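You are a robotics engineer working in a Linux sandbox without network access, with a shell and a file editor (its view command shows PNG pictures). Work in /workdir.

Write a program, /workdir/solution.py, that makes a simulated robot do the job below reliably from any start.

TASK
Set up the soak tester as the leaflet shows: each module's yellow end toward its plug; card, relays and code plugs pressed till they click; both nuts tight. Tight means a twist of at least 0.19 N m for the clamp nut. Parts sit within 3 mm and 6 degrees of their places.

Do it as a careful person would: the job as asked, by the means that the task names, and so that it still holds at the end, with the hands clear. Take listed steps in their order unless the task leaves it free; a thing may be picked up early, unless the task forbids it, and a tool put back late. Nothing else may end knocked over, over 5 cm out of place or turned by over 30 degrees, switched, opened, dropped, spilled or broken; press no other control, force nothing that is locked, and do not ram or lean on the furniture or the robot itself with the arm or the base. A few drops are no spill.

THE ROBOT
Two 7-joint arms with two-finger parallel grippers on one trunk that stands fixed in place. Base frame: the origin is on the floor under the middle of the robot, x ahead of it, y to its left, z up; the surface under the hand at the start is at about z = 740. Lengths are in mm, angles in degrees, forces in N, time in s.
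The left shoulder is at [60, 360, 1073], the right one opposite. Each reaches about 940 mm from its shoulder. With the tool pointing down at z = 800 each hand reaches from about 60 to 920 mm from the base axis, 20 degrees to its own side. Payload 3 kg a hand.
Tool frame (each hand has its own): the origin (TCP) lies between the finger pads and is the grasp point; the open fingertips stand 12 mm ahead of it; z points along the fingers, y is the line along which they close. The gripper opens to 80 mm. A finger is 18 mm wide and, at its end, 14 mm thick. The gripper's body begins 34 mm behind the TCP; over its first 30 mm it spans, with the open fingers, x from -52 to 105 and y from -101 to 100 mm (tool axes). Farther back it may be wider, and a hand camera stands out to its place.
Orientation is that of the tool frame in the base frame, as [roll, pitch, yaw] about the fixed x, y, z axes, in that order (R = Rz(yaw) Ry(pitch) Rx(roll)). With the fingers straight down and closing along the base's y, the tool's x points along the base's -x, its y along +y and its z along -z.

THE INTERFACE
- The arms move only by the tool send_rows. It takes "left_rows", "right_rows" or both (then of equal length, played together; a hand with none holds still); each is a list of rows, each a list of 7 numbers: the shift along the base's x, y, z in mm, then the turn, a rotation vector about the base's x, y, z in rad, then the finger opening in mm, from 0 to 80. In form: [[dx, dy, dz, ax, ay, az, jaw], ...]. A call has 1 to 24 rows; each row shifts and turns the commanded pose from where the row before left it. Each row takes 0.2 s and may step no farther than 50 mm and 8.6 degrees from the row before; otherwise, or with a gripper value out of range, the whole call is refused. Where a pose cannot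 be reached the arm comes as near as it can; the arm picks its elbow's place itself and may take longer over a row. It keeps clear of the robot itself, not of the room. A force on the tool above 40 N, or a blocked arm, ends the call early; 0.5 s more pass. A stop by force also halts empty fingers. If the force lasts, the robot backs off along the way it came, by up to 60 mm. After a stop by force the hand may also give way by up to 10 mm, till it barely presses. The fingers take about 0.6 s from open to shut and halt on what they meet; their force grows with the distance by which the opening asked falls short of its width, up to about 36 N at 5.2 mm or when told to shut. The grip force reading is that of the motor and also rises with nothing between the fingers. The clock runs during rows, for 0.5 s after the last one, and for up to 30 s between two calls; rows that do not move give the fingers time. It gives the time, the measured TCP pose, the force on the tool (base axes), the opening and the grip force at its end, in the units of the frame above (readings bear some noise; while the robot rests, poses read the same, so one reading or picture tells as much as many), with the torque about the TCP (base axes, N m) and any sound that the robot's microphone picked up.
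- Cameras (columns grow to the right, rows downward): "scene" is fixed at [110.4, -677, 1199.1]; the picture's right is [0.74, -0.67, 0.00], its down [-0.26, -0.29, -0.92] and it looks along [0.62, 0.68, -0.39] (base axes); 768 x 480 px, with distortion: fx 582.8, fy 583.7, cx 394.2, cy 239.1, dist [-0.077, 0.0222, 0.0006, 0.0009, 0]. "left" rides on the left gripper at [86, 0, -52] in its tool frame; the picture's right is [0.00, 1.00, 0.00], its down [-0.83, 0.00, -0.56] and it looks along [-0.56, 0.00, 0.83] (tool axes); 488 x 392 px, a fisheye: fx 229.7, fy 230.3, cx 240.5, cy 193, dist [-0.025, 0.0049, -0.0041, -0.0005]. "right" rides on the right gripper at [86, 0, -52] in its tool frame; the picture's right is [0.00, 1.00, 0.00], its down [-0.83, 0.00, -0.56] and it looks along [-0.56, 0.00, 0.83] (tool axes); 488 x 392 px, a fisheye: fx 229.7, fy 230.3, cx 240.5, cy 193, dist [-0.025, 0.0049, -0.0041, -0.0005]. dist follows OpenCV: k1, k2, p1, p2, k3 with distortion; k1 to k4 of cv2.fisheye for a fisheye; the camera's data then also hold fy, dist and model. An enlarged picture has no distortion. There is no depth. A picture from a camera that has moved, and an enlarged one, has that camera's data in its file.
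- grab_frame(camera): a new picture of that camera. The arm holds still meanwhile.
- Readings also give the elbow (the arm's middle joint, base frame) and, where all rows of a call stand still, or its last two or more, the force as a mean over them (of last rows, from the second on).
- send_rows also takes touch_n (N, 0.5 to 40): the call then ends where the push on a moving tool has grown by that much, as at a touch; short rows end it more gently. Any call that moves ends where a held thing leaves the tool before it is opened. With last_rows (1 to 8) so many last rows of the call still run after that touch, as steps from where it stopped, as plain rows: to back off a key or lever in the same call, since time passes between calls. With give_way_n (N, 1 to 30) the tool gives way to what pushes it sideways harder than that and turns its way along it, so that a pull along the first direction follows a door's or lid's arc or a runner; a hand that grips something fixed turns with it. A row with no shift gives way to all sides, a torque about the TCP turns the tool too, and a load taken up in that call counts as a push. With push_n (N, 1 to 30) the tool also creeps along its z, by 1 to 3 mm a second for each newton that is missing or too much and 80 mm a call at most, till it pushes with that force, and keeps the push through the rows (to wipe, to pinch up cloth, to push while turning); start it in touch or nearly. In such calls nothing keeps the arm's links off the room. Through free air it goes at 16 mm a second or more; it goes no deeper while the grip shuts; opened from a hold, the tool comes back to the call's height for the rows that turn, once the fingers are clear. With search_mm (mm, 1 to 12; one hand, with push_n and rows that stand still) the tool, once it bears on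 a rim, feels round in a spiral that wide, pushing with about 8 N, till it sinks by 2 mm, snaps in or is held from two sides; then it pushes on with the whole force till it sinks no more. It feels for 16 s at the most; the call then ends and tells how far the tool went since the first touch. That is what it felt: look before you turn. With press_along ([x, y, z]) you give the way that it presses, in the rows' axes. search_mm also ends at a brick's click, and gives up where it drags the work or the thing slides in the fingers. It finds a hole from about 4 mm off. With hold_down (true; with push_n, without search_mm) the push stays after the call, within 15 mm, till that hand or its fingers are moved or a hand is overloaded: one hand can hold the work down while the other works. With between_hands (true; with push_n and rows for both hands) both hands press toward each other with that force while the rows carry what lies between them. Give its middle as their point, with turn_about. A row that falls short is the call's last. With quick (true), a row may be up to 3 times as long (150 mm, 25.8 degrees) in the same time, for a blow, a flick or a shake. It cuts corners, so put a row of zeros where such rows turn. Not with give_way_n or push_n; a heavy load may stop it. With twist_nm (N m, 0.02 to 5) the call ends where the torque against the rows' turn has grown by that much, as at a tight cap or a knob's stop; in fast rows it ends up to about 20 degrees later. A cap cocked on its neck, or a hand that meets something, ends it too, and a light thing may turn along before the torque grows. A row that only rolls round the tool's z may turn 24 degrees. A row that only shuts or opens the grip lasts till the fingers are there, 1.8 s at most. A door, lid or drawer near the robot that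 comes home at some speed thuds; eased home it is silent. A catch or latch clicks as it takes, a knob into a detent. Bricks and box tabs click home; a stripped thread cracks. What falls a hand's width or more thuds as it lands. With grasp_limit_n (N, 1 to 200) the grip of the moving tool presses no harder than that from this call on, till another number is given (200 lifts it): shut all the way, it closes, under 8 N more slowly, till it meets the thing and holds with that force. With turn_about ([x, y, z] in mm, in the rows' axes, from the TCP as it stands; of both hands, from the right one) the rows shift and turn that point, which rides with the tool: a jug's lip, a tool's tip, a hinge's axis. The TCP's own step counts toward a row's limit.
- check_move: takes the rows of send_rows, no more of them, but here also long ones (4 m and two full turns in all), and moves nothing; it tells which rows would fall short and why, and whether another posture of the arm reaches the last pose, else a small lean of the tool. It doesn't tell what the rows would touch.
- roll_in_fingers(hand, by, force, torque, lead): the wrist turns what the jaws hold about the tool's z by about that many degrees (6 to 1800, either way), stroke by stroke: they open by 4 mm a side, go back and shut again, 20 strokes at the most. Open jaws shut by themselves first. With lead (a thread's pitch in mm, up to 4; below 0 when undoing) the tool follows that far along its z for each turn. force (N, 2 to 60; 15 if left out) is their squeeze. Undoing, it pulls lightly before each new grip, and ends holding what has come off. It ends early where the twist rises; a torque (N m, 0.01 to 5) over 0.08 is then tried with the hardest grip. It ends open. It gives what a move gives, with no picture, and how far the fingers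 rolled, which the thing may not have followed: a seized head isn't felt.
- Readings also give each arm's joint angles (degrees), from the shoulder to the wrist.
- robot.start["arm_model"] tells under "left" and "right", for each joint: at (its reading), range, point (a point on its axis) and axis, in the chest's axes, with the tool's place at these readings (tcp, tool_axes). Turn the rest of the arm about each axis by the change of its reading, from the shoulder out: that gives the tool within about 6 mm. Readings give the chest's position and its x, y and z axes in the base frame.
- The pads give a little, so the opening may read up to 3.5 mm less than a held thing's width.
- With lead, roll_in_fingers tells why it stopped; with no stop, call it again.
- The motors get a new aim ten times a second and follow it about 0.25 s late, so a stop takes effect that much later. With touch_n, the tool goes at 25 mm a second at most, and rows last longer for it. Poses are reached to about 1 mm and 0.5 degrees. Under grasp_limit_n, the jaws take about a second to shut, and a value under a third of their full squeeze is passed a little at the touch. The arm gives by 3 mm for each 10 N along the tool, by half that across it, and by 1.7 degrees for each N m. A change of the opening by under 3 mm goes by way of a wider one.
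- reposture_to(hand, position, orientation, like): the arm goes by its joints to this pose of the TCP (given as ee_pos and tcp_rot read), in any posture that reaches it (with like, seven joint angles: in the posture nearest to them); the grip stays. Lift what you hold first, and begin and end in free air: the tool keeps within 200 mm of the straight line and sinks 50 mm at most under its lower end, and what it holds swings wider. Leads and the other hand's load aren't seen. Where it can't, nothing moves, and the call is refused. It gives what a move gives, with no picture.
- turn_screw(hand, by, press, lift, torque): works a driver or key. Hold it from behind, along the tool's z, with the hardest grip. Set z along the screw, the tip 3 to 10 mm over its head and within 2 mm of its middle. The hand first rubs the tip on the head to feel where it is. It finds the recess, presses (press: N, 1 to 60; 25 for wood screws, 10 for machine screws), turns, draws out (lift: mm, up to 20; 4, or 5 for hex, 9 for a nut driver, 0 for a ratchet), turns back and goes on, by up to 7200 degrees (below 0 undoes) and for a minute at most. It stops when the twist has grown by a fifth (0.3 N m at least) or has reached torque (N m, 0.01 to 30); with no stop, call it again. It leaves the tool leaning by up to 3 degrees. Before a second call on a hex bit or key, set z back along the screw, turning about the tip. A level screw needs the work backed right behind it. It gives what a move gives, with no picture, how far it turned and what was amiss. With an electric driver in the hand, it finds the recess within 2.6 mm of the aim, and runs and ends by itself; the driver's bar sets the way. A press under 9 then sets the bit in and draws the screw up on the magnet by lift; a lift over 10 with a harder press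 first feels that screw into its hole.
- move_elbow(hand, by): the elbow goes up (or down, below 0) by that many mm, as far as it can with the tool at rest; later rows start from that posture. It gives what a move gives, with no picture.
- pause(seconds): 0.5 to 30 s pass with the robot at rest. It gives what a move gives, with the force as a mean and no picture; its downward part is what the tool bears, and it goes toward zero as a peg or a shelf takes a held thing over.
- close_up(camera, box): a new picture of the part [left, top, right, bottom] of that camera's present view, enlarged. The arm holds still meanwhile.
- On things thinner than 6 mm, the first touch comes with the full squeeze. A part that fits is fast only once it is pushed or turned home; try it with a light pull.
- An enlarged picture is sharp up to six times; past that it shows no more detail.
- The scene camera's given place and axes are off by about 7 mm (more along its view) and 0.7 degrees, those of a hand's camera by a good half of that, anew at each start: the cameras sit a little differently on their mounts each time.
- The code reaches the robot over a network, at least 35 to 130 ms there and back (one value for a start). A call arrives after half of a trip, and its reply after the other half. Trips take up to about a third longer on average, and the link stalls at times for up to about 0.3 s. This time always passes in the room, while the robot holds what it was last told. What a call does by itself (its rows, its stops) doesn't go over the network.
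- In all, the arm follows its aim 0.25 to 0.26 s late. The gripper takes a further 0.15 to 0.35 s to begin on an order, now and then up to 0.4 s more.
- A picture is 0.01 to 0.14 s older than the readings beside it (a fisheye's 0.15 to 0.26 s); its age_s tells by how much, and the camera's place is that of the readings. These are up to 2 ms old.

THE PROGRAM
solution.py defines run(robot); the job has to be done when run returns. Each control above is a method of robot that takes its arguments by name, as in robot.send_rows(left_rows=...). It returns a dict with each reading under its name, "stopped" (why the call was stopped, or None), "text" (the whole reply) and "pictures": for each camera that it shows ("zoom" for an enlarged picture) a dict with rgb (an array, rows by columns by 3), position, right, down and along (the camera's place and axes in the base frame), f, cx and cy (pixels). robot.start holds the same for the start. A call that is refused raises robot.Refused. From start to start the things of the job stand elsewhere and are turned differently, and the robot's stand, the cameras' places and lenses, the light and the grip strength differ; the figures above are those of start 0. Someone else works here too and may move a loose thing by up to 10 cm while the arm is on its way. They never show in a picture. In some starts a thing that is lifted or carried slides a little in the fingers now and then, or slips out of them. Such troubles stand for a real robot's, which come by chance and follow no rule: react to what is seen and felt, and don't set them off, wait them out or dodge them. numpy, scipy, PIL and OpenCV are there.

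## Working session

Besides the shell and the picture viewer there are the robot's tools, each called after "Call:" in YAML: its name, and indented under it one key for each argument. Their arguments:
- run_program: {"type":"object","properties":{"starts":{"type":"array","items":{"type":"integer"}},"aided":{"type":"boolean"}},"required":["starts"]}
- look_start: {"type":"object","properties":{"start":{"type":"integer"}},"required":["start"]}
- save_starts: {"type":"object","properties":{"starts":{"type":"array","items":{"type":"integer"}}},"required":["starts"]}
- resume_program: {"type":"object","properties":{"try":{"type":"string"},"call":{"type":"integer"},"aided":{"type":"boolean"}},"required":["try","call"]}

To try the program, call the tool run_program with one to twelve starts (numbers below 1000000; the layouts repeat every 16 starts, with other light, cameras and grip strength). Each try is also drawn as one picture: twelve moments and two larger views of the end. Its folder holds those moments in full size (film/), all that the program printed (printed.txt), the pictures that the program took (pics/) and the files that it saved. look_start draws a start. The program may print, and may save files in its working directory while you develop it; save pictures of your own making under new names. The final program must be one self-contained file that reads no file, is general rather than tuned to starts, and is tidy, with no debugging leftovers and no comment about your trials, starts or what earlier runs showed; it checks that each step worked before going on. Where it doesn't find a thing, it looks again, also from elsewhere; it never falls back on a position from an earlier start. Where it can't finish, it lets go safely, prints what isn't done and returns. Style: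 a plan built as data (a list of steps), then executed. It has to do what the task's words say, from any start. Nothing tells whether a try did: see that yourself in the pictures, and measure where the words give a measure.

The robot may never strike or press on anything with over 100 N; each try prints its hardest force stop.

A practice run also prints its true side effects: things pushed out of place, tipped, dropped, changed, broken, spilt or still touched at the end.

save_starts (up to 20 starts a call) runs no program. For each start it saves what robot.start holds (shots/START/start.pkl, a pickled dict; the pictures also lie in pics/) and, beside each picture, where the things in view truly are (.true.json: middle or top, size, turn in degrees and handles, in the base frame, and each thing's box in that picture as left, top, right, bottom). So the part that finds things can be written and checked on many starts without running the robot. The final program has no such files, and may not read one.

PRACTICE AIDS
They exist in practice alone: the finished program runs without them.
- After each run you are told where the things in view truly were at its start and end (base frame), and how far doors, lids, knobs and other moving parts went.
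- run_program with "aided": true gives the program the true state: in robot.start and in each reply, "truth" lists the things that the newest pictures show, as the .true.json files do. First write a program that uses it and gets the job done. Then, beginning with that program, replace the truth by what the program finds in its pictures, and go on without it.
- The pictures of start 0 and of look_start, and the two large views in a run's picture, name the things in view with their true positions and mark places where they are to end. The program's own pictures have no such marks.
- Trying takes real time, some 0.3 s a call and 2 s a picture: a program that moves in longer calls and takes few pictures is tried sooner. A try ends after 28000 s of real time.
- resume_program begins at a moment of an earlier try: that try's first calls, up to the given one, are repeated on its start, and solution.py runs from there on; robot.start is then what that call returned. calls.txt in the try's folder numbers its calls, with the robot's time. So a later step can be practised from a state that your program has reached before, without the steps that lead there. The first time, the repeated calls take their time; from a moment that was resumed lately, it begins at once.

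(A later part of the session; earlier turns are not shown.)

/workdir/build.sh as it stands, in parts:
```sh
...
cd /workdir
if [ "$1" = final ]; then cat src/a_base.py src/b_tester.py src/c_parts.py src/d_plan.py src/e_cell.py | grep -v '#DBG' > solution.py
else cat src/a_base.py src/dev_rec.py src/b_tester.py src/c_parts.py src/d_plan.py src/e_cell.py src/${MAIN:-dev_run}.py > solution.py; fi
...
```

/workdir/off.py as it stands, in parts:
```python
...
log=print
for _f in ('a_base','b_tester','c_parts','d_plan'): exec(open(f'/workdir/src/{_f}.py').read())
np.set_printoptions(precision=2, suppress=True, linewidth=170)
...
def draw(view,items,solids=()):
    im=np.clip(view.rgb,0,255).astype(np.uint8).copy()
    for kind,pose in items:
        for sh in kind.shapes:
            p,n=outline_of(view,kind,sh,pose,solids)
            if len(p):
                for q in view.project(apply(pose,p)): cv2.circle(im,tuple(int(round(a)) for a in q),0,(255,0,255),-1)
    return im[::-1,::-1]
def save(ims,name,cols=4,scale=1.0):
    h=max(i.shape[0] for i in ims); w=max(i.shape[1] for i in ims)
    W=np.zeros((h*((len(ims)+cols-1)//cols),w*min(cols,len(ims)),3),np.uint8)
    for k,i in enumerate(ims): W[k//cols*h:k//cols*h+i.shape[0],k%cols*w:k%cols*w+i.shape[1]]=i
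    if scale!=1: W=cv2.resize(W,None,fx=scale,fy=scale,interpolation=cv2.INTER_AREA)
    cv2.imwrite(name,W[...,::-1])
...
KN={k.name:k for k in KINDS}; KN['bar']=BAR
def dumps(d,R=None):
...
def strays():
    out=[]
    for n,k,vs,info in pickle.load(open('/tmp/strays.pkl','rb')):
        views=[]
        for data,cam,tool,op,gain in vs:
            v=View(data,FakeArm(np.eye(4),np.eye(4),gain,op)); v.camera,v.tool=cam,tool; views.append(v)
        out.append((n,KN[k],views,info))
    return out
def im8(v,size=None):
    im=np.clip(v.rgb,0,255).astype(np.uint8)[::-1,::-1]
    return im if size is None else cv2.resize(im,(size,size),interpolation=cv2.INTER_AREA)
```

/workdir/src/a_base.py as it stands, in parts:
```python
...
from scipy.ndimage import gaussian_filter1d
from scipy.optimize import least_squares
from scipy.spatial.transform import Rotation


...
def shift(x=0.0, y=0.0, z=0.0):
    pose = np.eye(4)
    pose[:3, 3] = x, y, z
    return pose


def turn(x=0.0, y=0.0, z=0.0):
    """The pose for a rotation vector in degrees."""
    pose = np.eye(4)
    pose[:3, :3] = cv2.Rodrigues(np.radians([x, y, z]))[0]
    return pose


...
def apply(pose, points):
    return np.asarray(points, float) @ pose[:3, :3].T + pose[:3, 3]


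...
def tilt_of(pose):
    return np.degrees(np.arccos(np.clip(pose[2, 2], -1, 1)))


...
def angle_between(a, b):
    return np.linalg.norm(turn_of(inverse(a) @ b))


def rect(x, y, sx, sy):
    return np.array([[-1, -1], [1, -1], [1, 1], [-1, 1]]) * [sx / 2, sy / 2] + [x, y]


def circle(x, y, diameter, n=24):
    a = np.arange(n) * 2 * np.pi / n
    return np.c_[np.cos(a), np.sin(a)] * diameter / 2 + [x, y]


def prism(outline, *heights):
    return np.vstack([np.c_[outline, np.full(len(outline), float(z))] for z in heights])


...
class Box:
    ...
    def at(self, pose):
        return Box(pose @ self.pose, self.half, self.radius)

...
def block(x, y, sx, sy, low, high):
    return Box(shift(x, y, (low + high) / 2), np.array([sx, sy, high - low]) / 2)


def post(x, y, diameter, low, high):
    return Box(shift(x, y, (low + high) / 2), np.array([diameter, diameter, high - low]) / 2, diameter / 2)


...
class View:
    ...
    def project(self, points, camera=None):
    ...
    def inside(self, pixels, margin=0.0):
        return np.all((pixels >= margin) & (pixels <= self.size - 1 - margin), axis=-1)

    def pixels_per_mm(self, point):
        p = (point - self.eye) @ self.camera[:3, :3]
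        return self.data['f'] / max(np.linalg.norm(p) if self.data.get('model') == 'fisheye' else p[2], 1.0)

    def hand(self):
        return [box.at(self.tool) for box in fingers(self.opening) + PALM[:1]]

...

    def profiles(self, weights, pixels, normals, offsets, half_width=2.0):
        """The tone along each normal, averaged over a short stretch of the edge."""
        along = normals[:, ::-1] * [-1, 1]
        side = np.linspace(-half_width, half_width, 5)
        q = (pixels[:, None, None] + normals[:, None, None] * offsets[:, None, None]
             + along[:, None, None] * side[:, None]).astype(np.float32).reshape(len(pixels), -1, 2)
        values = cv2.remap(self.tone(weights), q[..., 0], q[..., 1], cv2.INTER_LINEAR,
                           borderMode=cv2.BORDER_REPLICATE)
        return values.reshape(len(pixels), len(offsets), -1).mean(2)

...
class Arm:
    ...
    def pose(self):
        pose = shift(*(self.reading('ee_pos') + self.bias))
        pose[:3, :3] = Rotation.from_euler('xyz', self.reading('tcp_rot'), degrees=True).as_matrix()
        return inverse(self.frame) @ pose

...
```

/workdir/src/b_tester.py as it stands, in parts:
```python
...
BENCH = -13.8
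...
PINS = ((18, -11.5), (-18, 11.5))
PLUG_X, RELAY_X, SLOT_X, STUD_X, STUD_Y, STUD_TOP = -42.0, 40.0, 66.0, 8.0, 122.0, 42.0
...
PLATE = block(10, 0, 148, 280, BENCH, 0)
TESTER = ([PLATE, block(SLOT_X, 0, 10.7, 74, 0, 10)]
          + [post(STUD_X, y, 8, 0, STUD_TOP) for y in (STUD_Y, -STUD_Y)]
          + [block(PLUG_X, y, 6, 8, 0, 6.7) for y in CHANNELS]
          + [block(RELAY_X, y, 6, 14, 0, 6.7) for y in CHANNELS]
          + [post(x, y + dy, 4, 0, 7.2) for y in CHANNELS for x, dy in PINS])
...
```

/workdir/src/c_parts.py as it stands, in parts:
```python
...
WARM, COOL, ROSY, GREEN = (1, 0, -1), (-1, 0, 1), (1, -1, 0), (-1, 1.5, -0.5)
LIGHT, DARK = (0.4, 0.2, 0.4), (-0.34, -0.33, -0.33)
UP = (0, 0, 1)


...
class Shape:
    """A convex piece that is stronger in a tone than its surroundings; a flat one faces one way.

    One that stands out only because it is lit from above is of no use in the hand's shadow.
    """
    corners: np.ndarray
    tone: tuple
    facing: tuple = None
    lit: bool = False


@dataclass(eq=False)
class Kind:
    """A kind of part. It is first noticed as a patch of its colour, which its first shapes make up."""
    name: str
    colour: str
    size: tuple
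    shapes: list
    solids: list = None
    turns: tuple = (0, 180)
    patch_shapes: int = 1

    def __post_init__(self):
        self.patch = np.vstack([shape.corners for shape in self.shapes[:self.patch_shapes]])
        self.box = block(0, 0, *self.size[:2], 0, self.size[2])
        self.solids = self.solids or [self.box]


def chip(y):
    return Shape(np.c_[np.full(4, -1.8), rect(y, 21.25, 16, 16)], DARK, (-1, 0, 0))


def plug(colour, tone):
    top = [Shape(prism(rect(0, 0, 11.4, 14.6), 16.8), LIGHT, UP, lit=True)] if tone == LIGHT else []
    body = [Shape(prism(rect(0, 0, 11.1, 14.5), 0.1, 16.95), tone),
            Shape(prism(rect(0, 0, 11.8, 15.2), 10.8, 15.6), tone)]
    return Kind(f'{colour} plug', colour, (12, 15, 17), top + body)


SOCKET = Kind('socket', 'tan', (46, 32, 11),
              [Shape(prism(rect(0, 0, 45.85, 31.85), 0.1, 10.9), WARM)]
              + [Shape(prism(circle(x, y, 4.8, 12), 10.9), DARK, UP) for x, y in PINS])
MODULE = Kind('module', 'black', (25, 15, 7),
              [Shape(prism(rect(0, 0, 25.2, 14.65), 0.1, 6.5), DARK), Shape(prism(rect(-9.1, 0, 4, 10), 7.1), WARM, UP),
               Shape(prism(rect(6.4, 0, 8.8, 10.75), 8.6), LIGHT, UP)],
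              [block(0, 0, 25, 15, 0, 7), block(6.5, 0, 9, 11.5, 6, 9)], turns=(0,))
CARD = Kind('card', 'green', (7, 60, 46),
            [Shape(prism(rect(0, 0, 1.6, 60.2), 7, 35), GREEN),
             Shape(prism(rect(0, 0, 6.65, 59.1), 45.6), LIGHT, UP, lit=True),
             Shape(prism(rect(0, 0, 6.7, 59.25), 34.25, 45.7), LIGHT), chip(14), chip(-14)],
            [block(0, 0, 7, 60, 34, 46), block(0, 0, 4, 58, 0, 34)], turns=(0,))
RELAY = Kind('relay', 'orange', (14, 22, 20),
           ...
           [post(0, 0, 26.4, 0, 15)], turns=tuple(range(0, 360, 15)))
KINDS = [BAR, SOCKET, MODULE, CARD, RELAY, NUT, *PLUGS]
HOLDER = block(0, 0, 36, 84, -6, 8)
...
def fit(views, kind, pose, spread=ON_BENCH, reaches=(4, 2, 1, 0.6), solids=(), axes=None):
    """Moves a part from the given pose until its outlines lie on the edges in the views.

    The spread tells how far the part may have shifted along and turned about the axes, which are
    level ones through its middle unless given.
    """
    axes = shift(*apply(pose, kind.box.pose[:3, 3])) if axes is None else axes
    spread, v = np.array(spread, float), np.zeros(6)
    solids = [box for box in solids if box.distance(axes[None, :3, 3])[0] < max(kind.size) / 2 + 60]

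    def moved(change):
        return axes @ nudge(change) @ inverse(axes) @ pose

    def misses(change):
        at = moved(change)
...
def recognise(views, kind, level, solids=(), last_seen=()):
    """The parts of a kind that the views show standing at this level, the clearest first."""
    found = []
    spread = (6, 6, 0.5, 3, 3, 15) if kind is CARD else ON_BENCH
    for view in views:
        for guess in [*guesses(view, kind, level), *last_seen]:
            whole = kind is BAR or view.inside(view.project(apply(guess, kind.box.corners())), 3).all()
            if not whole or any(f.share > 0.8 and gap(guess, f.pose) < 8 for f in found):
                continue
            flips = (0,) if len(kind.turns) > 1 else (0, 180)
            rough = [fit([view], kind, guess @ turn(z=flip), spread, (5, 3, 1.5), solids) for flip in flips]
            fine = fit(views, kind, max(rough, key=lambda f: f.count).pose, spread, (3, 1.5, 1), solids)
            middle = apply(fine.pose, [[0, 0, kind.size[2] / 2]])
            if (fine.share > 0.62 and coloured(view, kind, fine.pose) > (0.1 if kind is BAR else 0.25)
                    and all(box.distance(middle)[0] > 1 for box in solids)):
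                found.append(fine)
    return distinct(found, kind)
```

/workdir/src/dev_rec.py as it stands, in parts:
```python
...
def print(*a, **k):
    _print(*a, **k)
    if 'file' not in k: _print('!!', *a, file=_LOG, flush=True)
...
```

View /tmp/a.png

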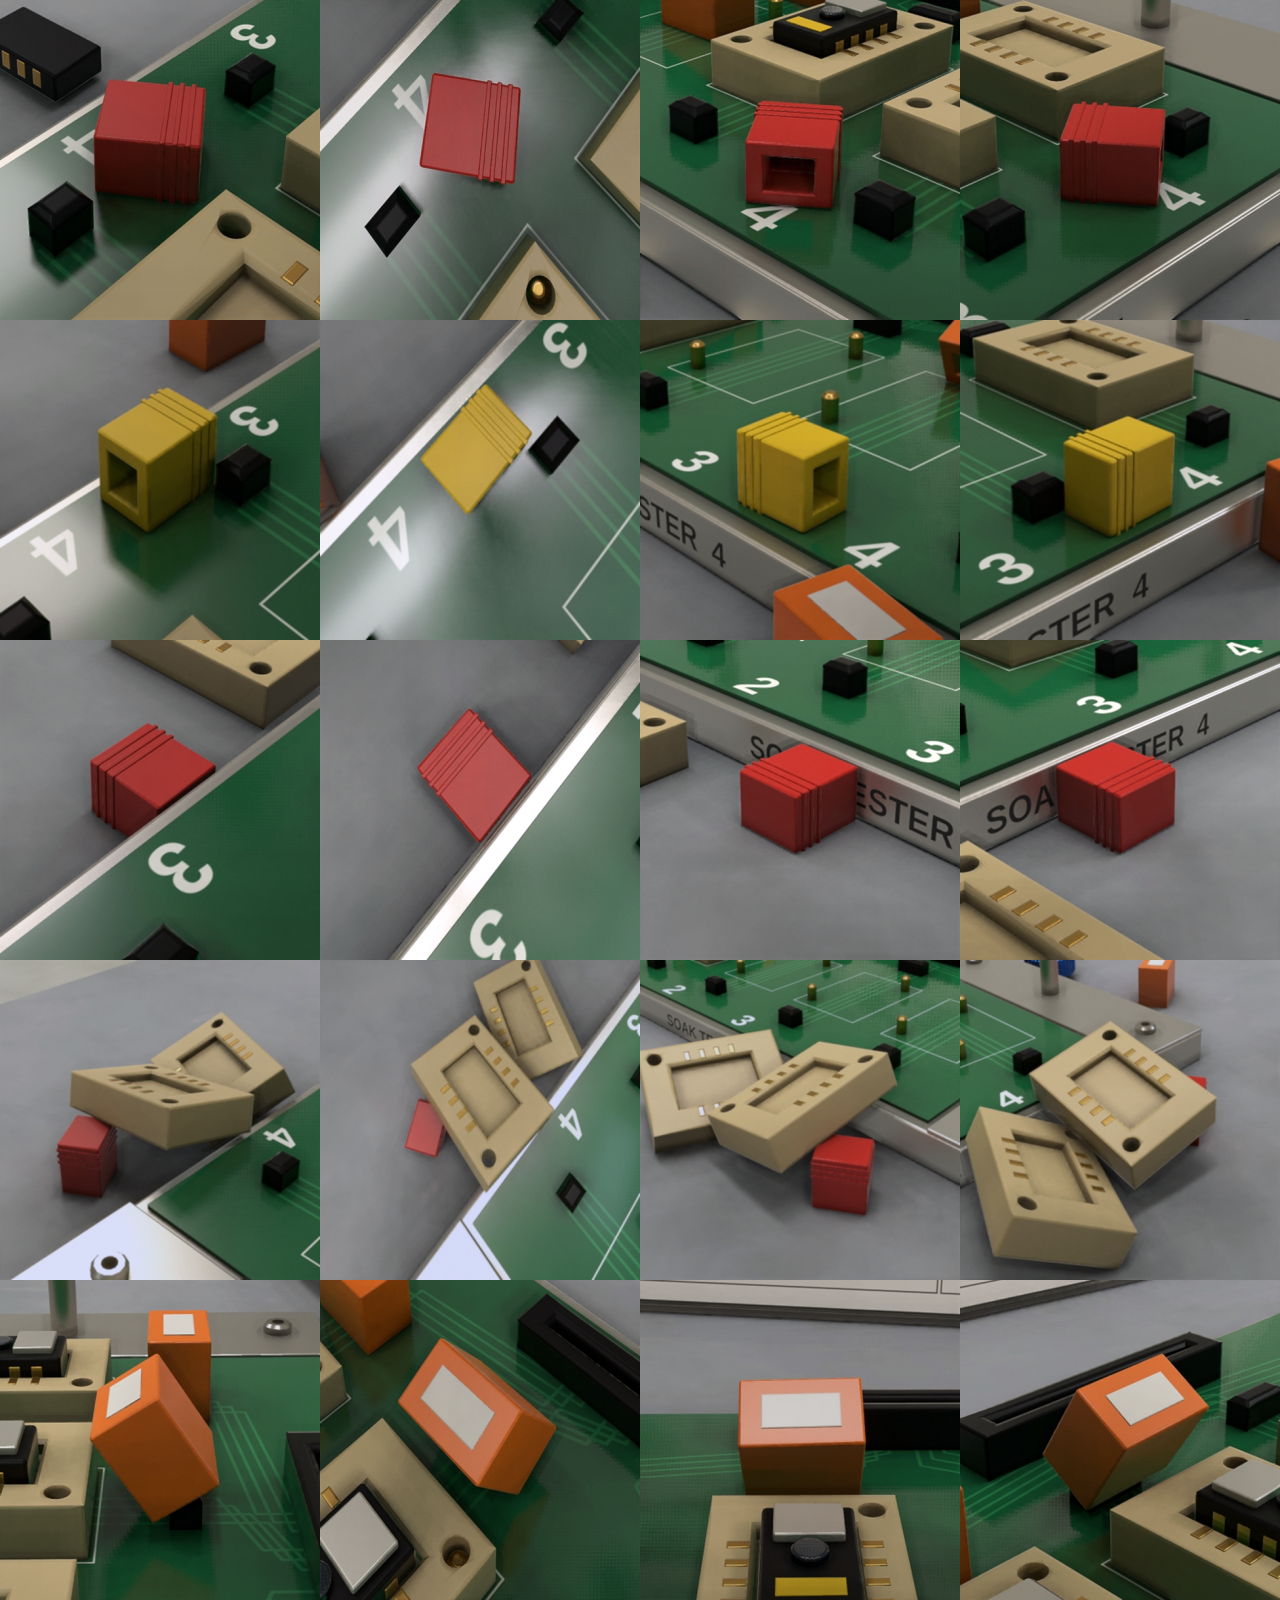

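```bash
cd /workdir && cp -r src src_016 && python - <<'E'
import re
p='src/c_parts.py'; s=open(p).read()
s=s.replace('''    One that stands out only because it is lit from above is of no use in the hand's shadow.
    """
    corners: np.ndarray
    tone: tuple
    facing: tuple = None
    lit: bool = False
''','''    One that stands out only because it is lit from above is of no use in the hand's shadow.
    """
    corners: np.ndarray
    tone: tuple
    colour: str = None
    facing: tuple = None
    lit: bool = False
''')
a=s.index('@dataclass(eq=False)\nclass Kind'); b=s.index('KINDS = [')
s=s[:a]+'''@dataclass(eq=False)
class Kind:
    """A kind of part. It is first noticed as a patch of its colour, which its first shapes make up."""
    name: str
    size: tuple
    shapes: list
    solids: list = None
    turns: tuple = (0, 180)
    patch_shapes: int = 1

    def __post_init__(self):
        self.patch = np.vstack([shape.corners for shape in self.shapes[:self.patch_shapes]])
        self.colour = next(shape.colour for shape in self.shapes if shape.colour)
        self.box = block(0, 0, *self.size[:2], 0, self.size[2])
        self.solids = self.solids or [self.box]

    def middle(self, pose):
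        return apply(pose, self.box.pose[:3, 3])


def chip(y):
    return Shape(np.c_[np.full(4, -1.8), rect(y, 21.25, 16, 16)], DARK, 'black', (-1, 0, 0))


def hollow(outline, z=0.0):
    return Shape(prism(outline, z), DARK, facing=UP if z else UNDER)


def plug(colour, tone):
    top = [Shape(prism(rect(0, 0, 11.4, 14.6), 16.8), LIGHT, facing=UP, lit=True)] if tone == LIGHT else []
    body = [Shape(prism(rect(0, 0, 11.1, 14.5), 0.1, 16.95), tone, colour),
            Shape(prism(rect(0, 0, 11.8, 15.2), 10.8, 15.6), tone), hollow(rect(0, 0, 6.6, 8.6))]
    return Kind(f'{colour} plug', (12, 15, 17), top + body)


SOCKET = Kind('socket', (46, 32, 11),
              [Shape(prism(rect(0, 0, 45.85, 31.85), 0.1, 10.9), WARM, 'tan')]
              + [hollow(circle(x, y, 4.8, 12), 10.9) for x, y in PINS])
MODULE = Kind('module', (25, 15, 7),
              [Shape(prism(rect(0, 0, 25.2, 14.65), 0.1, 6.5), DARK, 'black'),
               Shape(prism(rect(-9.1, 0, 4, 10), 7.1), WARM, 'yellow', UP),
               Shape(prism(rect(6.4, 0, 8.8, 10.75), 8.6), LIGHT, 'white', UP)],
              [block(0, 0, 25, 15, 0, 7), block(6.5, 0, 9, 11.5, 6, 9)], turns=(0,))
CARD = Kind('card', (7, 60, 46),
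            [Shape(prism(rect(0, 0, 1.6, 60.2), 7, 35), GREEN, 'green'),
             Shape(prism(rect(0, 0, 6.65, 59.1), 45.6), LIGHT, facing=UP, lit=True),
             Shape(prism(rect(0, 0, 6.7, 59.25), 34.25, 45.7), LIGHT, 'white'), chip(14), chip(-14)],
            [block(0, 0, 7, 60, 34, 46), block(0, 0, 4, 58, 0, 34)], turns=(0,))
RELAY = Kind('relay', (14, 22, 20),
             [Shape(prism(rect(0, 0, 13.75, 21.75), 0.1, 19.7), WARM, 'orange'),
              Shape(prism(rect(0, 0, 7.1, 14.1), 20), COOL, 'white', UP), hollow(rect(0, 0, 6.6, 14.6))])
PLUGS = [plug('yellow', WARM), plug('red', ROSY), plug('white', LIGHT), plug('blue', COOL)]
BAR = Kind('clamp bar', (18, 268, 34),
           [Shape(prism(rect(0, 0, 18, 268), 24, 34), DARK, 'black')]
           + [Shape(prism(circle(0, y, 24), 0, 24), DARK, 'black') for y in (STUD_Y, -STUD_Y)]
           + [hollow(circle(0, y, 9.9, 16), 34) for y in (STUD_Y, -STUD_Y)],
           [block(0, 0, 18, 268, 24, 34), block(0, 0, 8, 156, 17, 24)]
           + [post(0, y, 24, 0, 24) for y in (STUD_Y, -STUD_Y)], patch_shapes=3)
NUT = Kind('nut', (26, 26, 15),
           [Shape(prism(circle(0, 0, 26.2), 4.7, 14.8), COOL, 'blue'), hollow(circle(0, 0, 8.7, 12), 15)],
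           [post(0, 0, 26.4, 0, 15)], turns=tuple(range(0, 360, 15)))
'''+s[b:]
s=s.replace("UP = (0, 0, 1)\n","UP, UNDER = (0, 0, 1), (0, 0, -1)\n")
s=s.replace("axes = shift(*apply(pose, kind.box.pose[:3, 3])) if axes is None else axes","axes = shift(*kind.middle(pose)) if axes is None else axes")
s=s.replace("middle = apply(fine.pose, [[0, 0, kind.size[2] / 2]])","middle = kind.middle(fine.pose)[None]")
open(p,'w').write(s)
E
cat > t.py <<'E'
from off import *
D=dumps('016_start30')
t,k,views,p=D[-1]
ims=[]
for t,k,views,p in D[-3:]:
  for v in views:
    q=v.project([[35,-122,8]])[0]
    if v.inside(q,20) and v.data.get('model')!='fisheye':
        x,y=q.astype(int); im=np.clip(v.rgb,0,255).astype(np.uint8)[max(y-70,0):y+70,max(x-70,0):x+70][::-1,::-1]; ims.append(cv2.resize(im,None,fx=2.2,fy=2.2))
t,k,views,p=D[-4]
ims+=[im8(v,308) for v in views]
save(ims,'/tmp/a.png')
E
python t.py
```

```text
(no output)
```

View /tmp/a.png

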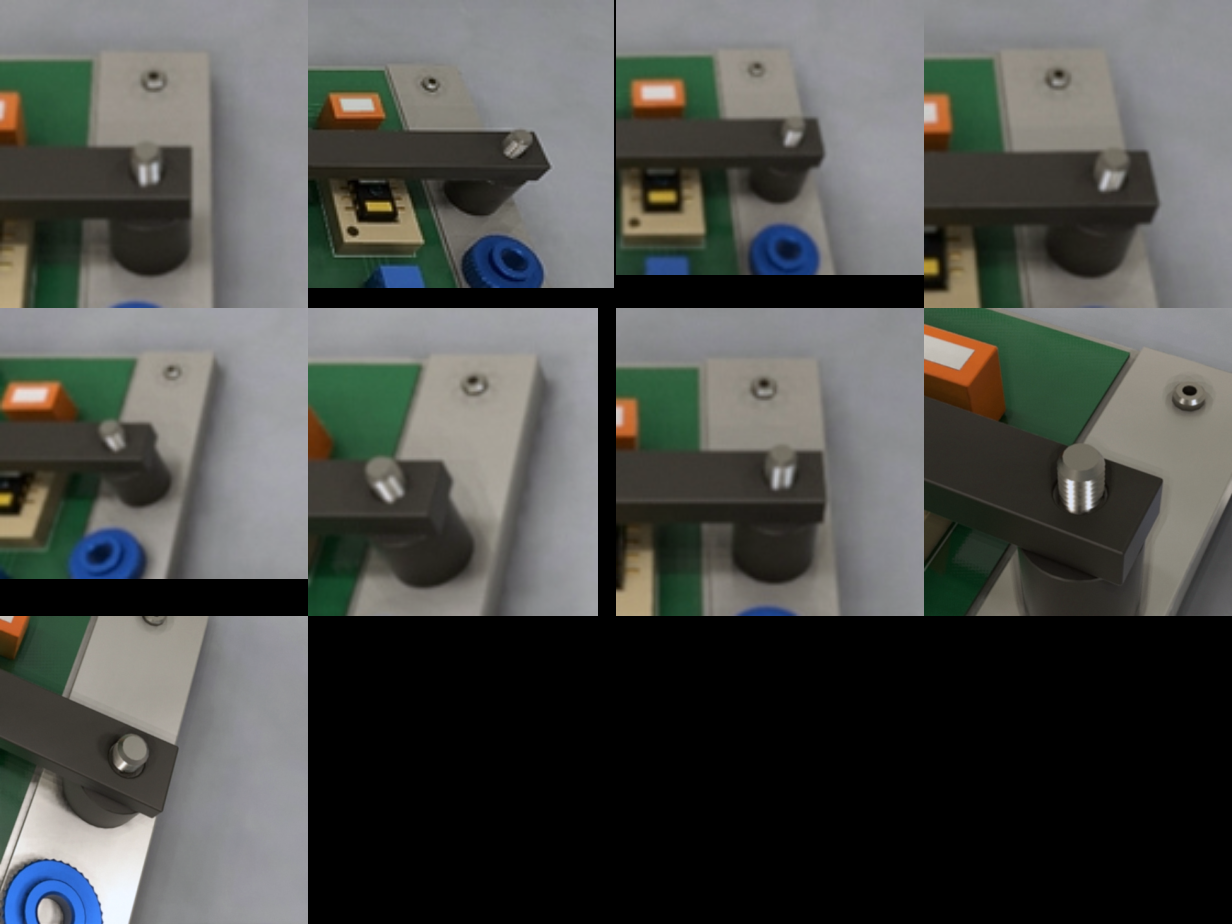

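```bash
cd /workdir && python - <<'E'
p='src/c_parts.py'; s=open(p).read()
s=s.replace("""           [Shape(prism(circle(0, 0, 26.2), 4.7, 14.8), COOL, 'blue'), hollow(circle(0, 0, 8.7, 12), 15)],
""","""           [Shape(prism(circle(0, 0, 26.2), 4.7, 14.8), COOL, 'blue'), Shape(prism(circle(0, 0, 16), 0, 5), COOL, 'blue'),
            hollow(circle(0, 0, 8.7, 12), 15), hollow(circle(0, 0, 8.7, 12))],
""")
open(p,'w').write(s)
p='src/a_base.py'; s=open(p).read()
s=s.replace("from scipy.optimize import least_squares\n","from scipy.optimize import least_squares\nfrom scipy.spatial import ConvexHull\n")
s=s.replace('''    def profiles(self''','''    def covered(self, boxes):
        """A mask of the pixels that these blocks cover."""
        mask = np.zeros(self.rgb.shape[:2], np.uint8)
        for box in boxes:
            corners = box.corners()
            if ((corners - self.eye) @ self.camera[:3, 2]).max() > 20:
                cv2.fillConvexPoly(mask, cv2.convexHull(np.clip(self.project(corners), -9999, 9999).astype(np.int32)), 1)
        return mask

    def profiles(self''')
open(p,'w').write(s)
E
cat > src/c_strays.py <<'E'


# ---------------------------------------------------------------- parts that lie anyhow

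def paint_of(kind, count=200):
    """Points all over the part, by their colour, each with its outward normal."""
    random, pieces = np.random.default_rng(0), [shape for shape in kind.shapes if shape.colour]
    hulls = [ConvexHull(np.vstack([shape.corners, shape.corners - 2.5 * np.array(shape.facing or (0, 0, 0))]))
             for shape in pieces]
    total, paint = sum(hull.area for hull in hulls), {}
    for shape, hull in zip(pieces, hulls):
        triangles = hull.points[hull.simplices]
        areas = np.linalg.norm(np.cross(*(triangles[:, 1:] - triangles[:, :1]).transpose(1, 0, 2)), axis=1)
        chosen = np.searchsorted(np.cumsum(areas), np.arange(0.5, count * hull.area / total) * 2 * total / count)
        chosen = np.minimum(chosen, len(areas) - 1)
        points = np.einsum('nk,nkd->nd', random.dirichlet((1, 1, 1), len(chosen)), triangles[chosen])
        normals = hull.equations[chosen, :3]
        bare = normals @ shape.facing > 0.5 if shape.facing else np.ones(len(points), bool)
        for other in hulls:
            if other is not hull:
                bare &= (points @ other.equations[:, :3].T + other.equations[:, 3]).max(1) > 0
        paint[shape.colour] = np.vstack([paint.get(shape.colour, np.zeros((0, 6))), np.c_[points, normals][bare]])
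    return paint


PAINT = {kind: paint_of(kind) for kind in KINDS}


def depth_in_ground(points):
    """How far each point is within the bench or the tester's plate."""
    inside = (PLATE.half - np.abs(points - PLATE.pose[:3, 3]))[..., :2].min(-1)
    return np.maximum(np.maximum(np.minimum(inside, -points[..., 2]), BENCH - points[..., 2]), 0)


def evidence(view, colour, known):
    """A picture that is 1 where a colour shows, 0 where a known thing accounts for it and below 0 elsewhere."""
    seen = view.colour(colour).astype(np.float32)
    explained = view.covered(known.get(colour, []))
    return np.where(view.covered(view.hand()[:-1]), 0, np.where(seen, 1 - 0.9 * explained, -0.7)).astype(np.float32)


def paint_search(views, kind, point, known):
    """Poses near a point at which the part covers as much of its colours in the views as it can."""
    random, middle = np.random.default_rng(0), kind.box.pose[:3, 3]
    pictures = [{colour: evidence(view, colour, known) for colour in PAINT[kind]} for view in views]

    def scores(turns, places, maps):
        total, axes = np.zeros(len(places)), turns.as_matrix().transpose(0, 2, 1)
        for colour, paint in PAINT[kind].items():
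            points, normals = (paint[:, :3] - middle) @ axes + places[:, None], paint[:, 3:] @ axes
            total -= 0.3 * len(views) * np.maximum(depth_in_ground(points) - 0.5, 0).sum(1)
            for view, picture in zip(views, maps):
                sight = (view.eye - point) / np.linalg.norm(view.eye - point)
                q = view.project(points.reshape(-1, 3)).astype(np.float32).reshape(len(places), -1, 2)
                total += (cv2.remap(picture[colour], q, None, cv2.INTER_LINEAR) * np.maximum(normals @ sight, 0)).sum(1)
        return total

    def climb(turns, places, stages):
        for size, keep in stages:
            maps = [{colour: cv2.GaussianBlur(image, (0, 0), 0.5 * size * view.pixels_per_mm(point))
                     for colour, image in picture.items()} for view, picture in zip(views, pictures)]
            best = scores(turns, places, maps)
            for _ in range(int(np.clip(4000 / len(best), 6, 40))):
                jolt = random.normal(size=(2, len(best), 3)) * size * random.uniform(0, 1, (2, len(best), 1))
                tried = Rotation.from_rotvec(jolt[0] * 3 / max(kind.size)) * turns, places + jolt[1]
                score = scores(*tried, maps)
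                better = (score > best)[:, None]
                turns = Rotation.from_quat(np.where(better, tried[0].as_quat(), turns.as_quat()))
                places, best = np.where(better, tried[1], places), np.maximum(score, best)
            order = np.argsort(-best)[:keep]
            turns, places, best = turns[order], places[order], best[order]
        return turns, places, best

    scale = max(kind.size) / 20
    turns, places, _ = climb(Rotation.random(800, random_state=0), point + random.normal(size=(800, 3)) * 4 * scale,
                             ((5 * scale, 300), (3 * scale, 100), (1.5 * scale, 30), (0.7 * scale, 1)))
    cube = Rotation.create_group('O')
    turns, places, best = climb(turns[0] * cube, np.tile(places[0], (24, 1)), ((1.5 * scale, 24), (0.6 * scale, 24)))
    poses = [shift(*place) @ turn(*np.degrees(v)) @ shift(*-middle) for v, place in zip(turns.as_rotvec(), places)]
    return poses, best / (len(views) * sum(map(len, PAINT[kind].values())) / 4)


def locate(views, kind, point, known, solids):
    """The fit of a part that lies anyhow near a point, or None. Its edges tell which way up it is."""
    fits = []
    poses, covers = paint_search(views, kind, point, known)
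    for pose, cover in zip(poses, covers):
        if cover > max(0.2, 0.7 * covers[0]) and not any(alike(kind, pose, start) for start, _, _ in fits):
            fits.append((pose, cover, fit(views, kind, pose, (3, 3, 3, 8, 8, 8), (2, 1, 0.6, 0.4), solids)))
    log('  locate', kind.name, [(round(c, 2), f.count, round(f.share, 2), round(tilt_of(f.pose))) for _, c, f in fits])  #DBG
    fits = [found for _, _, found in fits if found.share > 0.5]
    return max(fits, key=lambda found: found.count * found.share ** 2, default=None)


def alike(kind, a, b):
    return any(angle_between(a @ turn(z=yaw), b) < 20 for yaw in kind.turns)
E
sed -i "s/for _f in ('a_base','b_tester','c_parts','d_plan')/for _f in ('a_base','b_tester','c_parts','c_strays','d_plan')/" off.py
cat > t.py <<'E'
from off import *
import sys
S=strays(); ims=[]; rng=np.random.default_rng(1)
sel=[int(a) for a in sys.argv[1:]] or range(len(S))
for i in sel:
    n,kind,views,(c,t,kn)=S[i]
    if kind is BAR: continue
    parts=[(KN[a],p) for a,p in kn]
    solids=TESTER+[b.at(p) for k,p in parts for b in k.solids]
    known={'black':TESTER[1:],'green':[PLATE]}
    for k,p in parts:
        for col in PAINT[k]: known.setdefault(col,[]); known[col]=known[col]+[k.box.at(p)]
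    t0=time.time(); print(i,end='')
    f=locate(views,kind,c+rng.normal(size=3)*4,known,solids)
    if f is None: print('   NONE'); continue
    err=kind.middle(f.pose)-c; bad=np.linalg.norm(err)>2.6 or abs(tilt_of(f.pose)-t['tilt'])>5
    print('     ',err.round(1),round(tilt_of(f.pose)),t['tilt'],round(time.time()-t0,1),'BAD'*int(bad))
    if bad or len(sys.argv)>1: ims+=[cv2.resize(draw(v,[(kind,f.pose)],solids),(320,320),interpolation=cv2.INTER_AREA) for v in views]
if ims: save(ims[:24],'/tmp/a.png')
E
python t.py
```

```text
0  locate socket [(np.float64(0.84), 741, 0.99, 0), (np.float64(0.77), 573, 0.98, 180), (np.float64(0.74), 130, 0.17, 7), (np.float64(0.7), 574, 0.98, 180), (np.float64(0.6), 375, 0.47, 1), (np.float64(0.59), 222, 0.35, 177)]
      [ 0.2 -0.2  0. ] 0 0 4.2 
1  locate socket [(np.float64(0.88), 835, 1.0, 0), (np.float64(0.81), 677, 1.0, 180), (np.float64(0.72), 329, 0.5, 160), (np.float64(0.67), 89, 0.11, 4), (np.float64(0.62), 105, 0.16, 149)]
      [-0.9 -1.3  0.8] 0 0 3.6 
2  locate module [(np.float64(0.69), 428, 0.92, 3)]
      [ 0.1 -0.3 -0.8] 3 0 2.4 
3  locate card []
   NONE
4  locate relay [(np.float64(0.96), 578, 1.0, 1), (np.float64(0.79), 435, 0.75, 179), (np.float64(0.69), 239, 0.45, 97)]
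      [-0.4 -0.4  0.1] 1 0 2.8 
5  locate relay [(np.float64(0.8), 513, 0.98, 90), (np.float64(0.8), 209, 0.37, 176), (np.float64(0.78), 467, 0.89, 89), (np.float64(0.74), 120, 0.24, 72), (np.float64(0.7), 143, 0.31, 55), (np.float64(0.7), 201, 0.37, 90), (np.float64(0.68), 162, 0.3, 92), (np.float64(0.68), 142, 0.26, 103), (np.float64(0.67), 147, 0.26, 179), (np.float64(0.66), 136, 0.26, 166), (np.float64(0.65), 124, 0.25, 156), (np.float64(0.64), 113, 0.25, 124), (np.float64(0.61), 91, 0.2, 33), (np.float64(0.6), 160, 0.3, 94), (np.float64(0.6), 179, 0.31, 105), (np.float64(0.6), 98, 0.21, 141), (np.float64(0.59), 87, 0.2, 112), (np.float64(0.59), 227, 0.41, 3)]
      [-0.4 -0.2 -0. ] 90 90 6.5 
6  locate relay [(np.float64(0.75), 520, 0.99, 1), (np.float64(0.59), 389, 0.75, 179)]
      [-0.8 -0.1  0.2] 1 0 3.6 
7  locate yellow plug [(np.float64(1.01), 300, 0.96, 3), (np.float64(1.0), 285, 0.65, 176), (np.float64(0.96), 176, 0.51, 97), (np.float64(0.94), 192, 0.52, 91), (np.float64(0.94), 128, 0.29, 172), (np.float64(0.92), 141, 0.46, 3), (np.float64(0.87), 124, 0.34, 84), (np.float64(0.86), 99, 0.28, 91), (np.float64(0.86), 138, 0.4, 90), (np.float64(0.85), 126, 0.34, 97), (np.float64(0.85), 129, 0.38, 92), (np.float64(0.85), 100, 0.29, 97), (np.float64(0.84), 102, 0.27, 118), (np.float64(0.83), 107, 0.31, 86), (np.float64(0.79), 114, 0.33, 99)]
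      [-0.3 -0.7  0.4] 3 0 5.5 
9  locate socket [(np.float64(0.96), 792, 1.0, 0), (np.float64(0.92), 635, 1.0, 180), (np.float64(0.69), 110, 0.17, 170), (np.float64(0.68), 172, 0.26, 163)]
      [0.4 0.7 0.4] 0 0 3.0 
10  locate module [(np.float64(0.42), 138, 0.39, 174), (np.float64(0.36), 372, 0.87, 89), (np.float64(0.33), 112, 0.32, 167), (np.float64(0.31), 188, 0.6, 91), (np.float64(0.3), 93, 0.29, 123)]
      [ 0.6  0.1 -0.2] 89 90 2.4 
11  locate module [(np.float64(0.71), 554, 0.98, 1)]
      [-0.3 -0.4 -0.9] 1 0 2.1 
12  locate module [(np.float64(0.56), 206, 0.76, 101), (np.float64(0.5), 177, 0.63, 107), (np.float64(0.49), 133, 0.41, 170), (np.float64(0.43), 174, 0.66, 107), (np.float64(0.4), 244, 0.89, 85)]
      [ 0.9  0.9 -0.2] 85 90 2.8 
13  locate card [(np.float64(0.51), 968, 0.83, 86)]
      [0.2 0.4 0.3] 86 86 2.2 
14  locate relay [(np.float64(0.57), 108, 0.28, 94), (np.float64(0.54), 126, 0.32, 86), (np.float64(0.53), 124, 0.26, 172), (np.float64(0.52), 115, 0.29, 100), (np.float64(0.51), 107, 0.25, 113), (np.float64(0.49), 112, 0.3, 109), (np.float64(0.48), 117, 0.27, 164), (np.float64(0.47), 97, 0.25, 94), (np.float64(0.47), 83, 0.21, 29), (np.float64(0.46), 194, 0.48, 98), (np.float64(0.45), 94, 0.22, 115), (np.float64(0.45), 101, 0.26, 149), (np.float64(0.44), 78, 0.2, 89), (np.float64(0.43), 96, 0.26, 95), (np.float64(0.41), 109, 0.25, 83), (np.float64(0.4), 94, 0.21, 106)]
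   NONE
15  locate relay [(np.float64(0.91), 571, 1.0, 0), (np.float64(0.72), 431, 0.75, 180), (np.float64(0.68), 262, 0.51, 97)]
      [-0.1  0.6 -0.1] 0 0 2.3 
16  locate yellow plug [(np.float64(1.0), 287, 0.93, 3), (np.float64(1.0), 278, 0.65, 177), (np.float64(0.94), 164, 0.38, 178), (np.float64(0.94), 194, 0.57, 96), (np.float64(0.93), 186, 0.51, 89), (np.float64(0.92), 171, 0.55, 2), (np.float64(0.91), 180, 0.49, 83), (np.float64(0.88), 135, 0.4, 89), (np.float64(0.88), 157, 0.42, 89), (np.float64(0.86), 89, 0.24, 72), (np.float64(0.85), 106, 0.31, 96), (np.float64(0.85), 102, 0.27, 99), (np.float64(0.84), 117, 0.34, 86), (np.float64(0.83), 111, 0.3, 93), (np.float64(0.82), 125, 0.36, 98), (np.float64(0.81), 105, 0.3, 88), (np.float64(0.78), 111, 0.36, 88), (np.float64(0.76), 129, 0.35, 67), (np.float64(0.75), 89, 0.26, 100)]
      [0.1 0.7 0.5] 3 0 4.1 
17  locate module [(np.float64(0.59), 289, 0.99, 90), (np.float64(0.49), 146, 0.41, 83), (np.float64(0.46), 246, 0.81, 94), (np.float64(0.43), 134, 0.43, 107)]
      [ 0.6 -0.2 -0.4] 90 90 2.1 
18  locate card [(np.float64(0.36), 1462, 0.8, 9)]
      [1.5 0.9 0. ] 9 10 2.2 
19  locate relay [(np.float64(0.95), 574, 1.0, 0), (np.float64(0.79), 444, 0.77, 180), (np.float64(0.71), 245, 0.46, 99)]
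      [ 0.5  0.1 -0.3] 0 0 2.1 
20  locate relay [(np.float64(0.94), 574, 1.0, 0), (np.float64(0.77), 427, 0.75, 180)]
      [-0.   0.1 -0.2] 0 0 2.8 
21  locate socket [(np.float64(0.92), 802, 0.94, 19), (np.float64(0.84), 628, 0.92, 161), (np.float64(0.76), 243, 0.3, 27), (np.float64(0.69), 133, 0.17, 21), (np.float64(0.66), 182, 0.28, 169)]
      [-0.6 -0.9 -1. ] 19 19 3.1 
22  locate module [(np.float64(0.99), 241, 0.88, 179), (np.float64(0.97), 242, 0.88, 179), (np.float64(0.76), 115, 0.46, 134), (np.float64(0.71), 109, 0.39, 122)]
      [-0.3  0.5  1.3] 179 180 2.7 
23  locate card [(np.float64(0.6), 1016, 0.8, 85)]
      [-0.7 -0.1 -0.9] 85 85 2.2 
24  locate relay [(np.float64(0.8), 514, 0.92, 2), (np.float64(0.64), 363, 0.65, 180), (np.float64(0.61), 163, 0.31, 99)]
      [-0.4 -0.7 -0.9] 2 0 2.5 
25  locate relay [(np.float64(0.92), 570, 1.0, 1), (np.float64(0.78), 431, 0.76, 179), (np.float64(0.66), 254, 0.49, 93)]
      [-0.4  0.7 -0. ] 1 0 2.4 
26  locate red plug [(np.float64(0.78), 269, 0.85, 92), (np.float64(0.75), 149, 0.45, 89), (np.float64(0.75), 320, 0.91, 89), (np.float64(0.74), 113, 0.36, 87), (np.float64(0.74), 139, 0.45, 104), (np.float64(0.72), 148, 0.42, 99), (np.float64(0.7), 182, 0.63, 91), (np.float64(0.69), 208, 0.64, 89), (np.float64(0.69), 143, 0.43, 87), (np.float64(0.67), 118, 0.42, 26), (np.float64(0.67), 141, 0.37, 165), (np.float64(0.65), 75, 0.24, 61), (np.float64(0.65), 145, 0.43, 92), (np.float64(0.64), 79, 0.2, 158), (np.float64(0.63), 157, 0.5, 91), (np.float64(0.62), 118, 0.42, 26), (np.float64(0.61), 82, 0.3, 11), (np.float64(0.6), 104, 0.34, 93)]
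      [-0.4  0.1  0.2] 89 90 4.5 
28  locate socket [(np.float64(1.03), 799, 1.0, 23), (np.float64(1.0), 645, 1.0, 157), (np.float64(0.74), 202, 0.28, 16), (np.float64(0.74), 159, 0.24, 129)]
      [ 0.7 -0.3  0.6] 23 23 3.4 
29  locate socket [(np.float64(1.05), 276, 0.43, 161), (np.float64(1.04), 711, 0.91, 18), (np.float64(1.03), 218, 0.28, 16), (np.float64(1.02), 565, 0.9, 162), (np.float64(0.96), 171, 0.27, 169), (np.float64(0.92), 156, 0.19, 31), (np.float64(0.9), 200, 0.25, 26), (np.float64(0.82), 132, 0.2, 129), (np.float64(0.78), 114, 0.19, 120), (np.float64(0.77), 142, 0.19, 43), (np.float64(0.73), 113, 0.17, 71)]
      [ 0.5 -1.   0.1] 18 19 3.7 
30  locate module [(np.float64(0.66), 421, 1.0, 0), (np.float64(0.47), 421, 1.0, 0)]
      [ 0.4  0.1 -1.2] 0 0 2.1 
31  locate module [(np.float64(0.62), 467, 1.0, 0)]
      [ 0.5 -0.3 -0.3] 0 0 2.1 
32  locate card []
   NONE
34  locate socket [(np.float64(1.01), 796, 1.0, 0), (np.float64(0.97), 630, 1.0, 180), (np.float64(0.79), 112, 0.13, 5), (np.float64(0.74), 175, 0.21, 20)]
      [-0.8  0.3  0.4] 0 0 2.9 
35  locate socket [(np.float64(1.03), 813, 1.0, 0), (np.float64(1.01), 649, 1.0, 180), (np.float64(0.74), 97, 0.12, 6)]
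      [-1.   0.4  0.7] 0 0 3.4 
36  locate card [(np.float64(0.56), 1003, 0.8, 85)]
      [-0.9  0.3 -0.8] 85 85 2.1 
37  locate relay [(np.float64(0.96), 549, 0.95, 1), (np.float64(0.79), 384, 0.66, 179), (np.float64(0.69), 242, 0.46, 99)]
      [-0.7  0.2  0. ] 1 0 3.3 
38  locate relay [(np.float64(0.89), 490, 0.93, 66), (np.float64(0.87), 437, 0.83, 113), (np.float64(0.83), 193, 0.35, 106), (np.float64(0.79), 186, 0.35, 85), (np.float64(0.78), 234, 0.43, 87), (np.float64(0.77), 237, 0.43, 94), (np.float64(0.77), 150, 0.31, 157), (np.float64(0.74), 127, 0.22, 158), (np.float64(0.73), 155, 0.32, 145), (np.float64(0.73), 179, 0.37, 76), (np.float64(0.72), 123, 0.27, 103), (np.float64(0.71), 181, 0.4, 118), (np.float64(0.71), 156, 0.35, 88), (np.float64(0.71), 124, 0.24, 100), (np.float64(0.68), 106, 0.22, 114), (np.float64(0.68), 163, 0.34, 45), (np.float64(0.67), 172, 0.34, 102)]
      [-0.2 -0.2  0.6] 66 66 4.4 
39  locate relay [(np.float64(0.79), 533, 1.0, 0), (np.float64(0.67), 390, 0.74, 179), (np.float64(0.57), 211, 0.43, 100)]
      [-0.7  0.4  0. ] 0 0 2.9 
40  locate yellow plug [(np.float64(0.94), 288, 0.84, 91), (np.float64(0.91), 365, 0.99, 89), (np.float64(0.9), 214, 0.72, 10), (np.float64(0.89), 200, 0.47, 168), (np.float64(0.88), 193, 0.51, 88), (np.float64(0.87), 146, 0.42, 86), (np.float64(0.83), 177, 0.42, 162), (np.float64(0.83), 133, 0.42, 90), (np.float64(0.83), 147, 0.39, 89), (np.float64(0.78), 130, 0.34, 85), (np.float64(0.78), 126, 0.41, 15), (np.float64(0.76), 93, 0.34, 18), (np.float64(0.75), 117, 0.38, 99), (np.float64(0.73), 158, 0.44, 95), (np.float64(0.73), 157, 0.46, 90)]
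      [-0.5  0.3  0.6] 89 90 4.4 
41  locate red plug [(np.float64(1.0), 303, 0.98, 2), (np.float64(0.98), 270, 0.63, 178), (np.float64(0.94), 168, 0.49, 97), (np.float64(0.93), 167, 0.38, 177), (np.float64(0.93), 158, 0.42, 86), (np.float64(0.93), 143, 0.42, 93), (np.float64(0.9), 183, 0.5, 84), (np.float64(0.9), 169, 0.55, 0), (np.float64(0.88), 117, 0.35, 92), (np.float64(0.87), 128, 0.37, 89), (np.float64(0.86), 108, 0.29, 74), (np.float64(0.86), 120, 0.38, 27), (np.float64(0.85), 110, 0.35, 92), (np.float64(0.85), 104, 0.3, 94), (np.float64(0.84), 112, 0.33, 83), (np.float64(0.84), 106, 0.28, 95), (np.float64(0.82), 110, 0.32, 82), (np.float64(0.75), 90, 0.26, 100)]
      [-0.7 -0.5  0.5] 2 0 4.6 
43  locate socket [(np.float64(0.98), 769, 1.0, 0), (np.float64(0.91), 606, 1.0, 180), (np.float64(0.69), 184, 0.23, 6)]
      [ 0.2 -0.4  0.7] 0 0 3.6 
44  locate card []
   NONE
45  locate relay [(np.float64(0.79), 164, 0.29, 173), (np.float64(0.78), 490, 0.94, 90), (np.float64(0.75), 147, 0.28, 91), (np.float64(0.74), 433, 0.83, 90), (np.float64(0.74), 166, 0.34, 73), (np.float64(0.72), 135, 0.26, 102), (np.float64(0.71), 126, 0.24, 161), (np.float64(0.7), 191, 0.37, 92), (np.float64(0.68), 117, 0.23, 161), (np.float64(0.66), 130, 0.29, 72), (np.float64(0.64), 131, 0.28, 38), (np.float64(0.6), 108, 0.28, 131), (np.float64(0.59), 114, 0.24, 146), (np.float64(0.58), 226, 0.4, 6)]
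      [-0.2 -0.1 -0.1] 90 90 4.4 
46  locate relay [(np.float64(0.64), 136, 0.28, 178), (np.float64(0.63), 414, 0.93, 90), (np.float64(0.59), 309, 0.69, 87), (np.float64(0.55), 212, 0.4, 164), (np.float64(0.55), 81, 0.16, 169), (np.float64(0.54), 103, 0.25, 70), (np.float64(0.54), 162, 0.46, 90), (np.float64(0.52), 157, 0.35, 93), (np.float64(0.51), 91, 0.21, 86), (np.float64(0.5), 69, 0.16, 86), (np.float64(0.5), 83, 0.23, 91), (np.float64(0.49), 66, 0.16, 36), (np.float64(0.48), 86, 0.18, 158), (np.float64(0.48), 72, 0.15, 75), (np.float64(0.46), 90, 0.22, 90), (np.float64(0.46), 92, 0.23, 73)]
      [-0.1 -0.1  0.1] 90 90 4.2 
47  locate relay [(np.float64(0.95), 579, 1.0, 1), (np.float64(0.78), 430, 0.75, 179), (np.float64(0.68), 232, 0.44, 95)]
      [-0.7 -1.1  0.1] 1 0 2.7 
48  locate yellow plug [(np.float64(0.95), 266, 0.63, 176), (np.float64(0.95), 302, 0.99, 1), (np.float64(0.91), 188, 0.52, 90), (np.float64(0.9), 171, 0.5, 84), (np.float64(0.9), 131, 0.42, 3), (np.float64(0.9), 126, 0.29, 175), (np.float64(0.86), 158, 0.39, 164), (np.float64(0.86), 158, 0.46, 87), (np.float64(0.85), 143, 0.41, 85), (np.float64(0.82), 110, 0.32, 93), (np.float64(0.82), 96, 0.28, 86), (np.float64(0.8), 107, 0.35, 90), (np.float64(0.79), 114, 0.3, 88), (np.float64(0.78), 105, 0.28, 96), (np.float64(0.77), 106, 0.29, 86), (np.float64(0.76), 123, 0.36, 67), (np.float64(0.73), 71, 0.2, 81)]
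      [ 0.2 -0.1  0.4] 1 0 5.4 
49  locate red plug [(np.float64(0.94), 286, 1.0, 92), (np.float64(0.92), 261, 0.8, 88), (np.float64(0.9), 164, 0.51, 89), (np.float64(0.9), 166, 0.48, 94), (np.float64(0.82), 171, 0.52, 88), (np.float64(0.79), 129, 0.4, 91), (np.float64(0.79), 108, 0.29, 146), (np.float64(0.77), 157, 0.54, 27), (np.float64(0.77), 150, 0.52, 93), (np.float64(0.76), 149, 0.36, 154), (np.float64(0.75), 113, 0.33, 94), (np.float64(0.75), 184, 0.64, 91), (np.float64(0.74), 151, 0.37, 165), (np.float64(0.73), 112, 0.35, 96), (np.float64(0.72), 157, 0.53, 20), (np.float64(0.71), 145, 0.51, 16)]
      [ 0.3 -0.4 -0.7] 92 90 5.8 
51  locate module [(np.float64(0.75), 542, 0.95, 1)]
      [ 1.1 -0.7 -1.5] 1 0 3.0 
52  locate card [(np.float64(0.5), 1026, 0.8, 86)]
      [-0.4 -1.4  0.2] 86 85 3.2 
53  locate relay [(np.float64(0.46), 537, 0.96, 33)]
      [-0.4 -0.6 -0.4] 33 33 3.7 
54  locate relay [(np.float64(0.83), 479, 0.98, 90), (np.float64(0.81), 422, 0.86, 90), (np.float64(0.79), 252, 0.54, 84), (np.float64(0.71), 246, 0.51, 97), (np.float64(0.65), 128, 0.24, 120), (np.float64(0.64), 214, 0.44, 96), (np.float64(0.61), 110, 0.22, 95), (np.float64(0.58), 104, 0.2, 118)]
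      [-0.2 -0.8 -0.3] 90 90 3.1 
55  locate yellow plug [(np.float64(0.98), 305, 0.99, 0), (np.float64(0.98), 255, 0.59, 176), (np.float64(0.95), 200, 0.54, 83), (np.float64(0.94), 194, 0.57, 92), (np.float64(0.92), 134, 0.31, 178), (np.float64(0.91), 140, 0.46, 3), (np.float64(0.88), 105, 0.31, 86), (np.float64(0.88), 117, 0.34, 88), (np.float64(0.85), 106, 0.31, 88), (np.float64(0.83), 109, 0.32, 89), (np.float64(0.82), 88, 0.23, 80), (np.float64(0.81), 100, 0.27, 96), (np.float64(0.79), 111, 0.31, 70), (np.float64(0.76), 84, 0.27, 94)]
      [ 0.1 -0.8  0.2] 0 0 5.7 
```

```bash
cd /workdir && sed -i "s/\[(round(c, 2), f.count, round(f.share, 2), round(tilt_of(f.pose))) for _, c, f in fits\]/*[f'{c:.2f}\/{f.count}\/{f.share:.2f}\/{tilt_of(f.pose):.0f}' for _, c, f in sorted(fits, key=lambda x: -x[2].count * x[2].share ** 2)[:3]]/" src/c_strays.py && cat > t2.py <<'E'
from off import *
S=strays(); ims=[]
def paintim(v):
    im=np.zeros(v.rgb.shape,np.uint8)+90
    for c,col in dict(green=(0,160,0),tan=(200,170,120),orange=(255,120,0),yellow=(255,255,0),red=(255,0,0),blue=(0,0,255),white=(255,255,255),black=(0,0,0)).items(): im[v.colour(c)>0]=col
    return cv2.resize(im[::-1,::-1],(300,300),interpolation=cv2.INTER_AREA)
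for i in (3,32,44,14):
    ims+=[paintim(v) for v in S[i][2]]
ims+=[im8(v,300) for v in S[14][2]]
save(ims,'/tmp/a.png')
E
python t2.py
```

```text
(no output)
```

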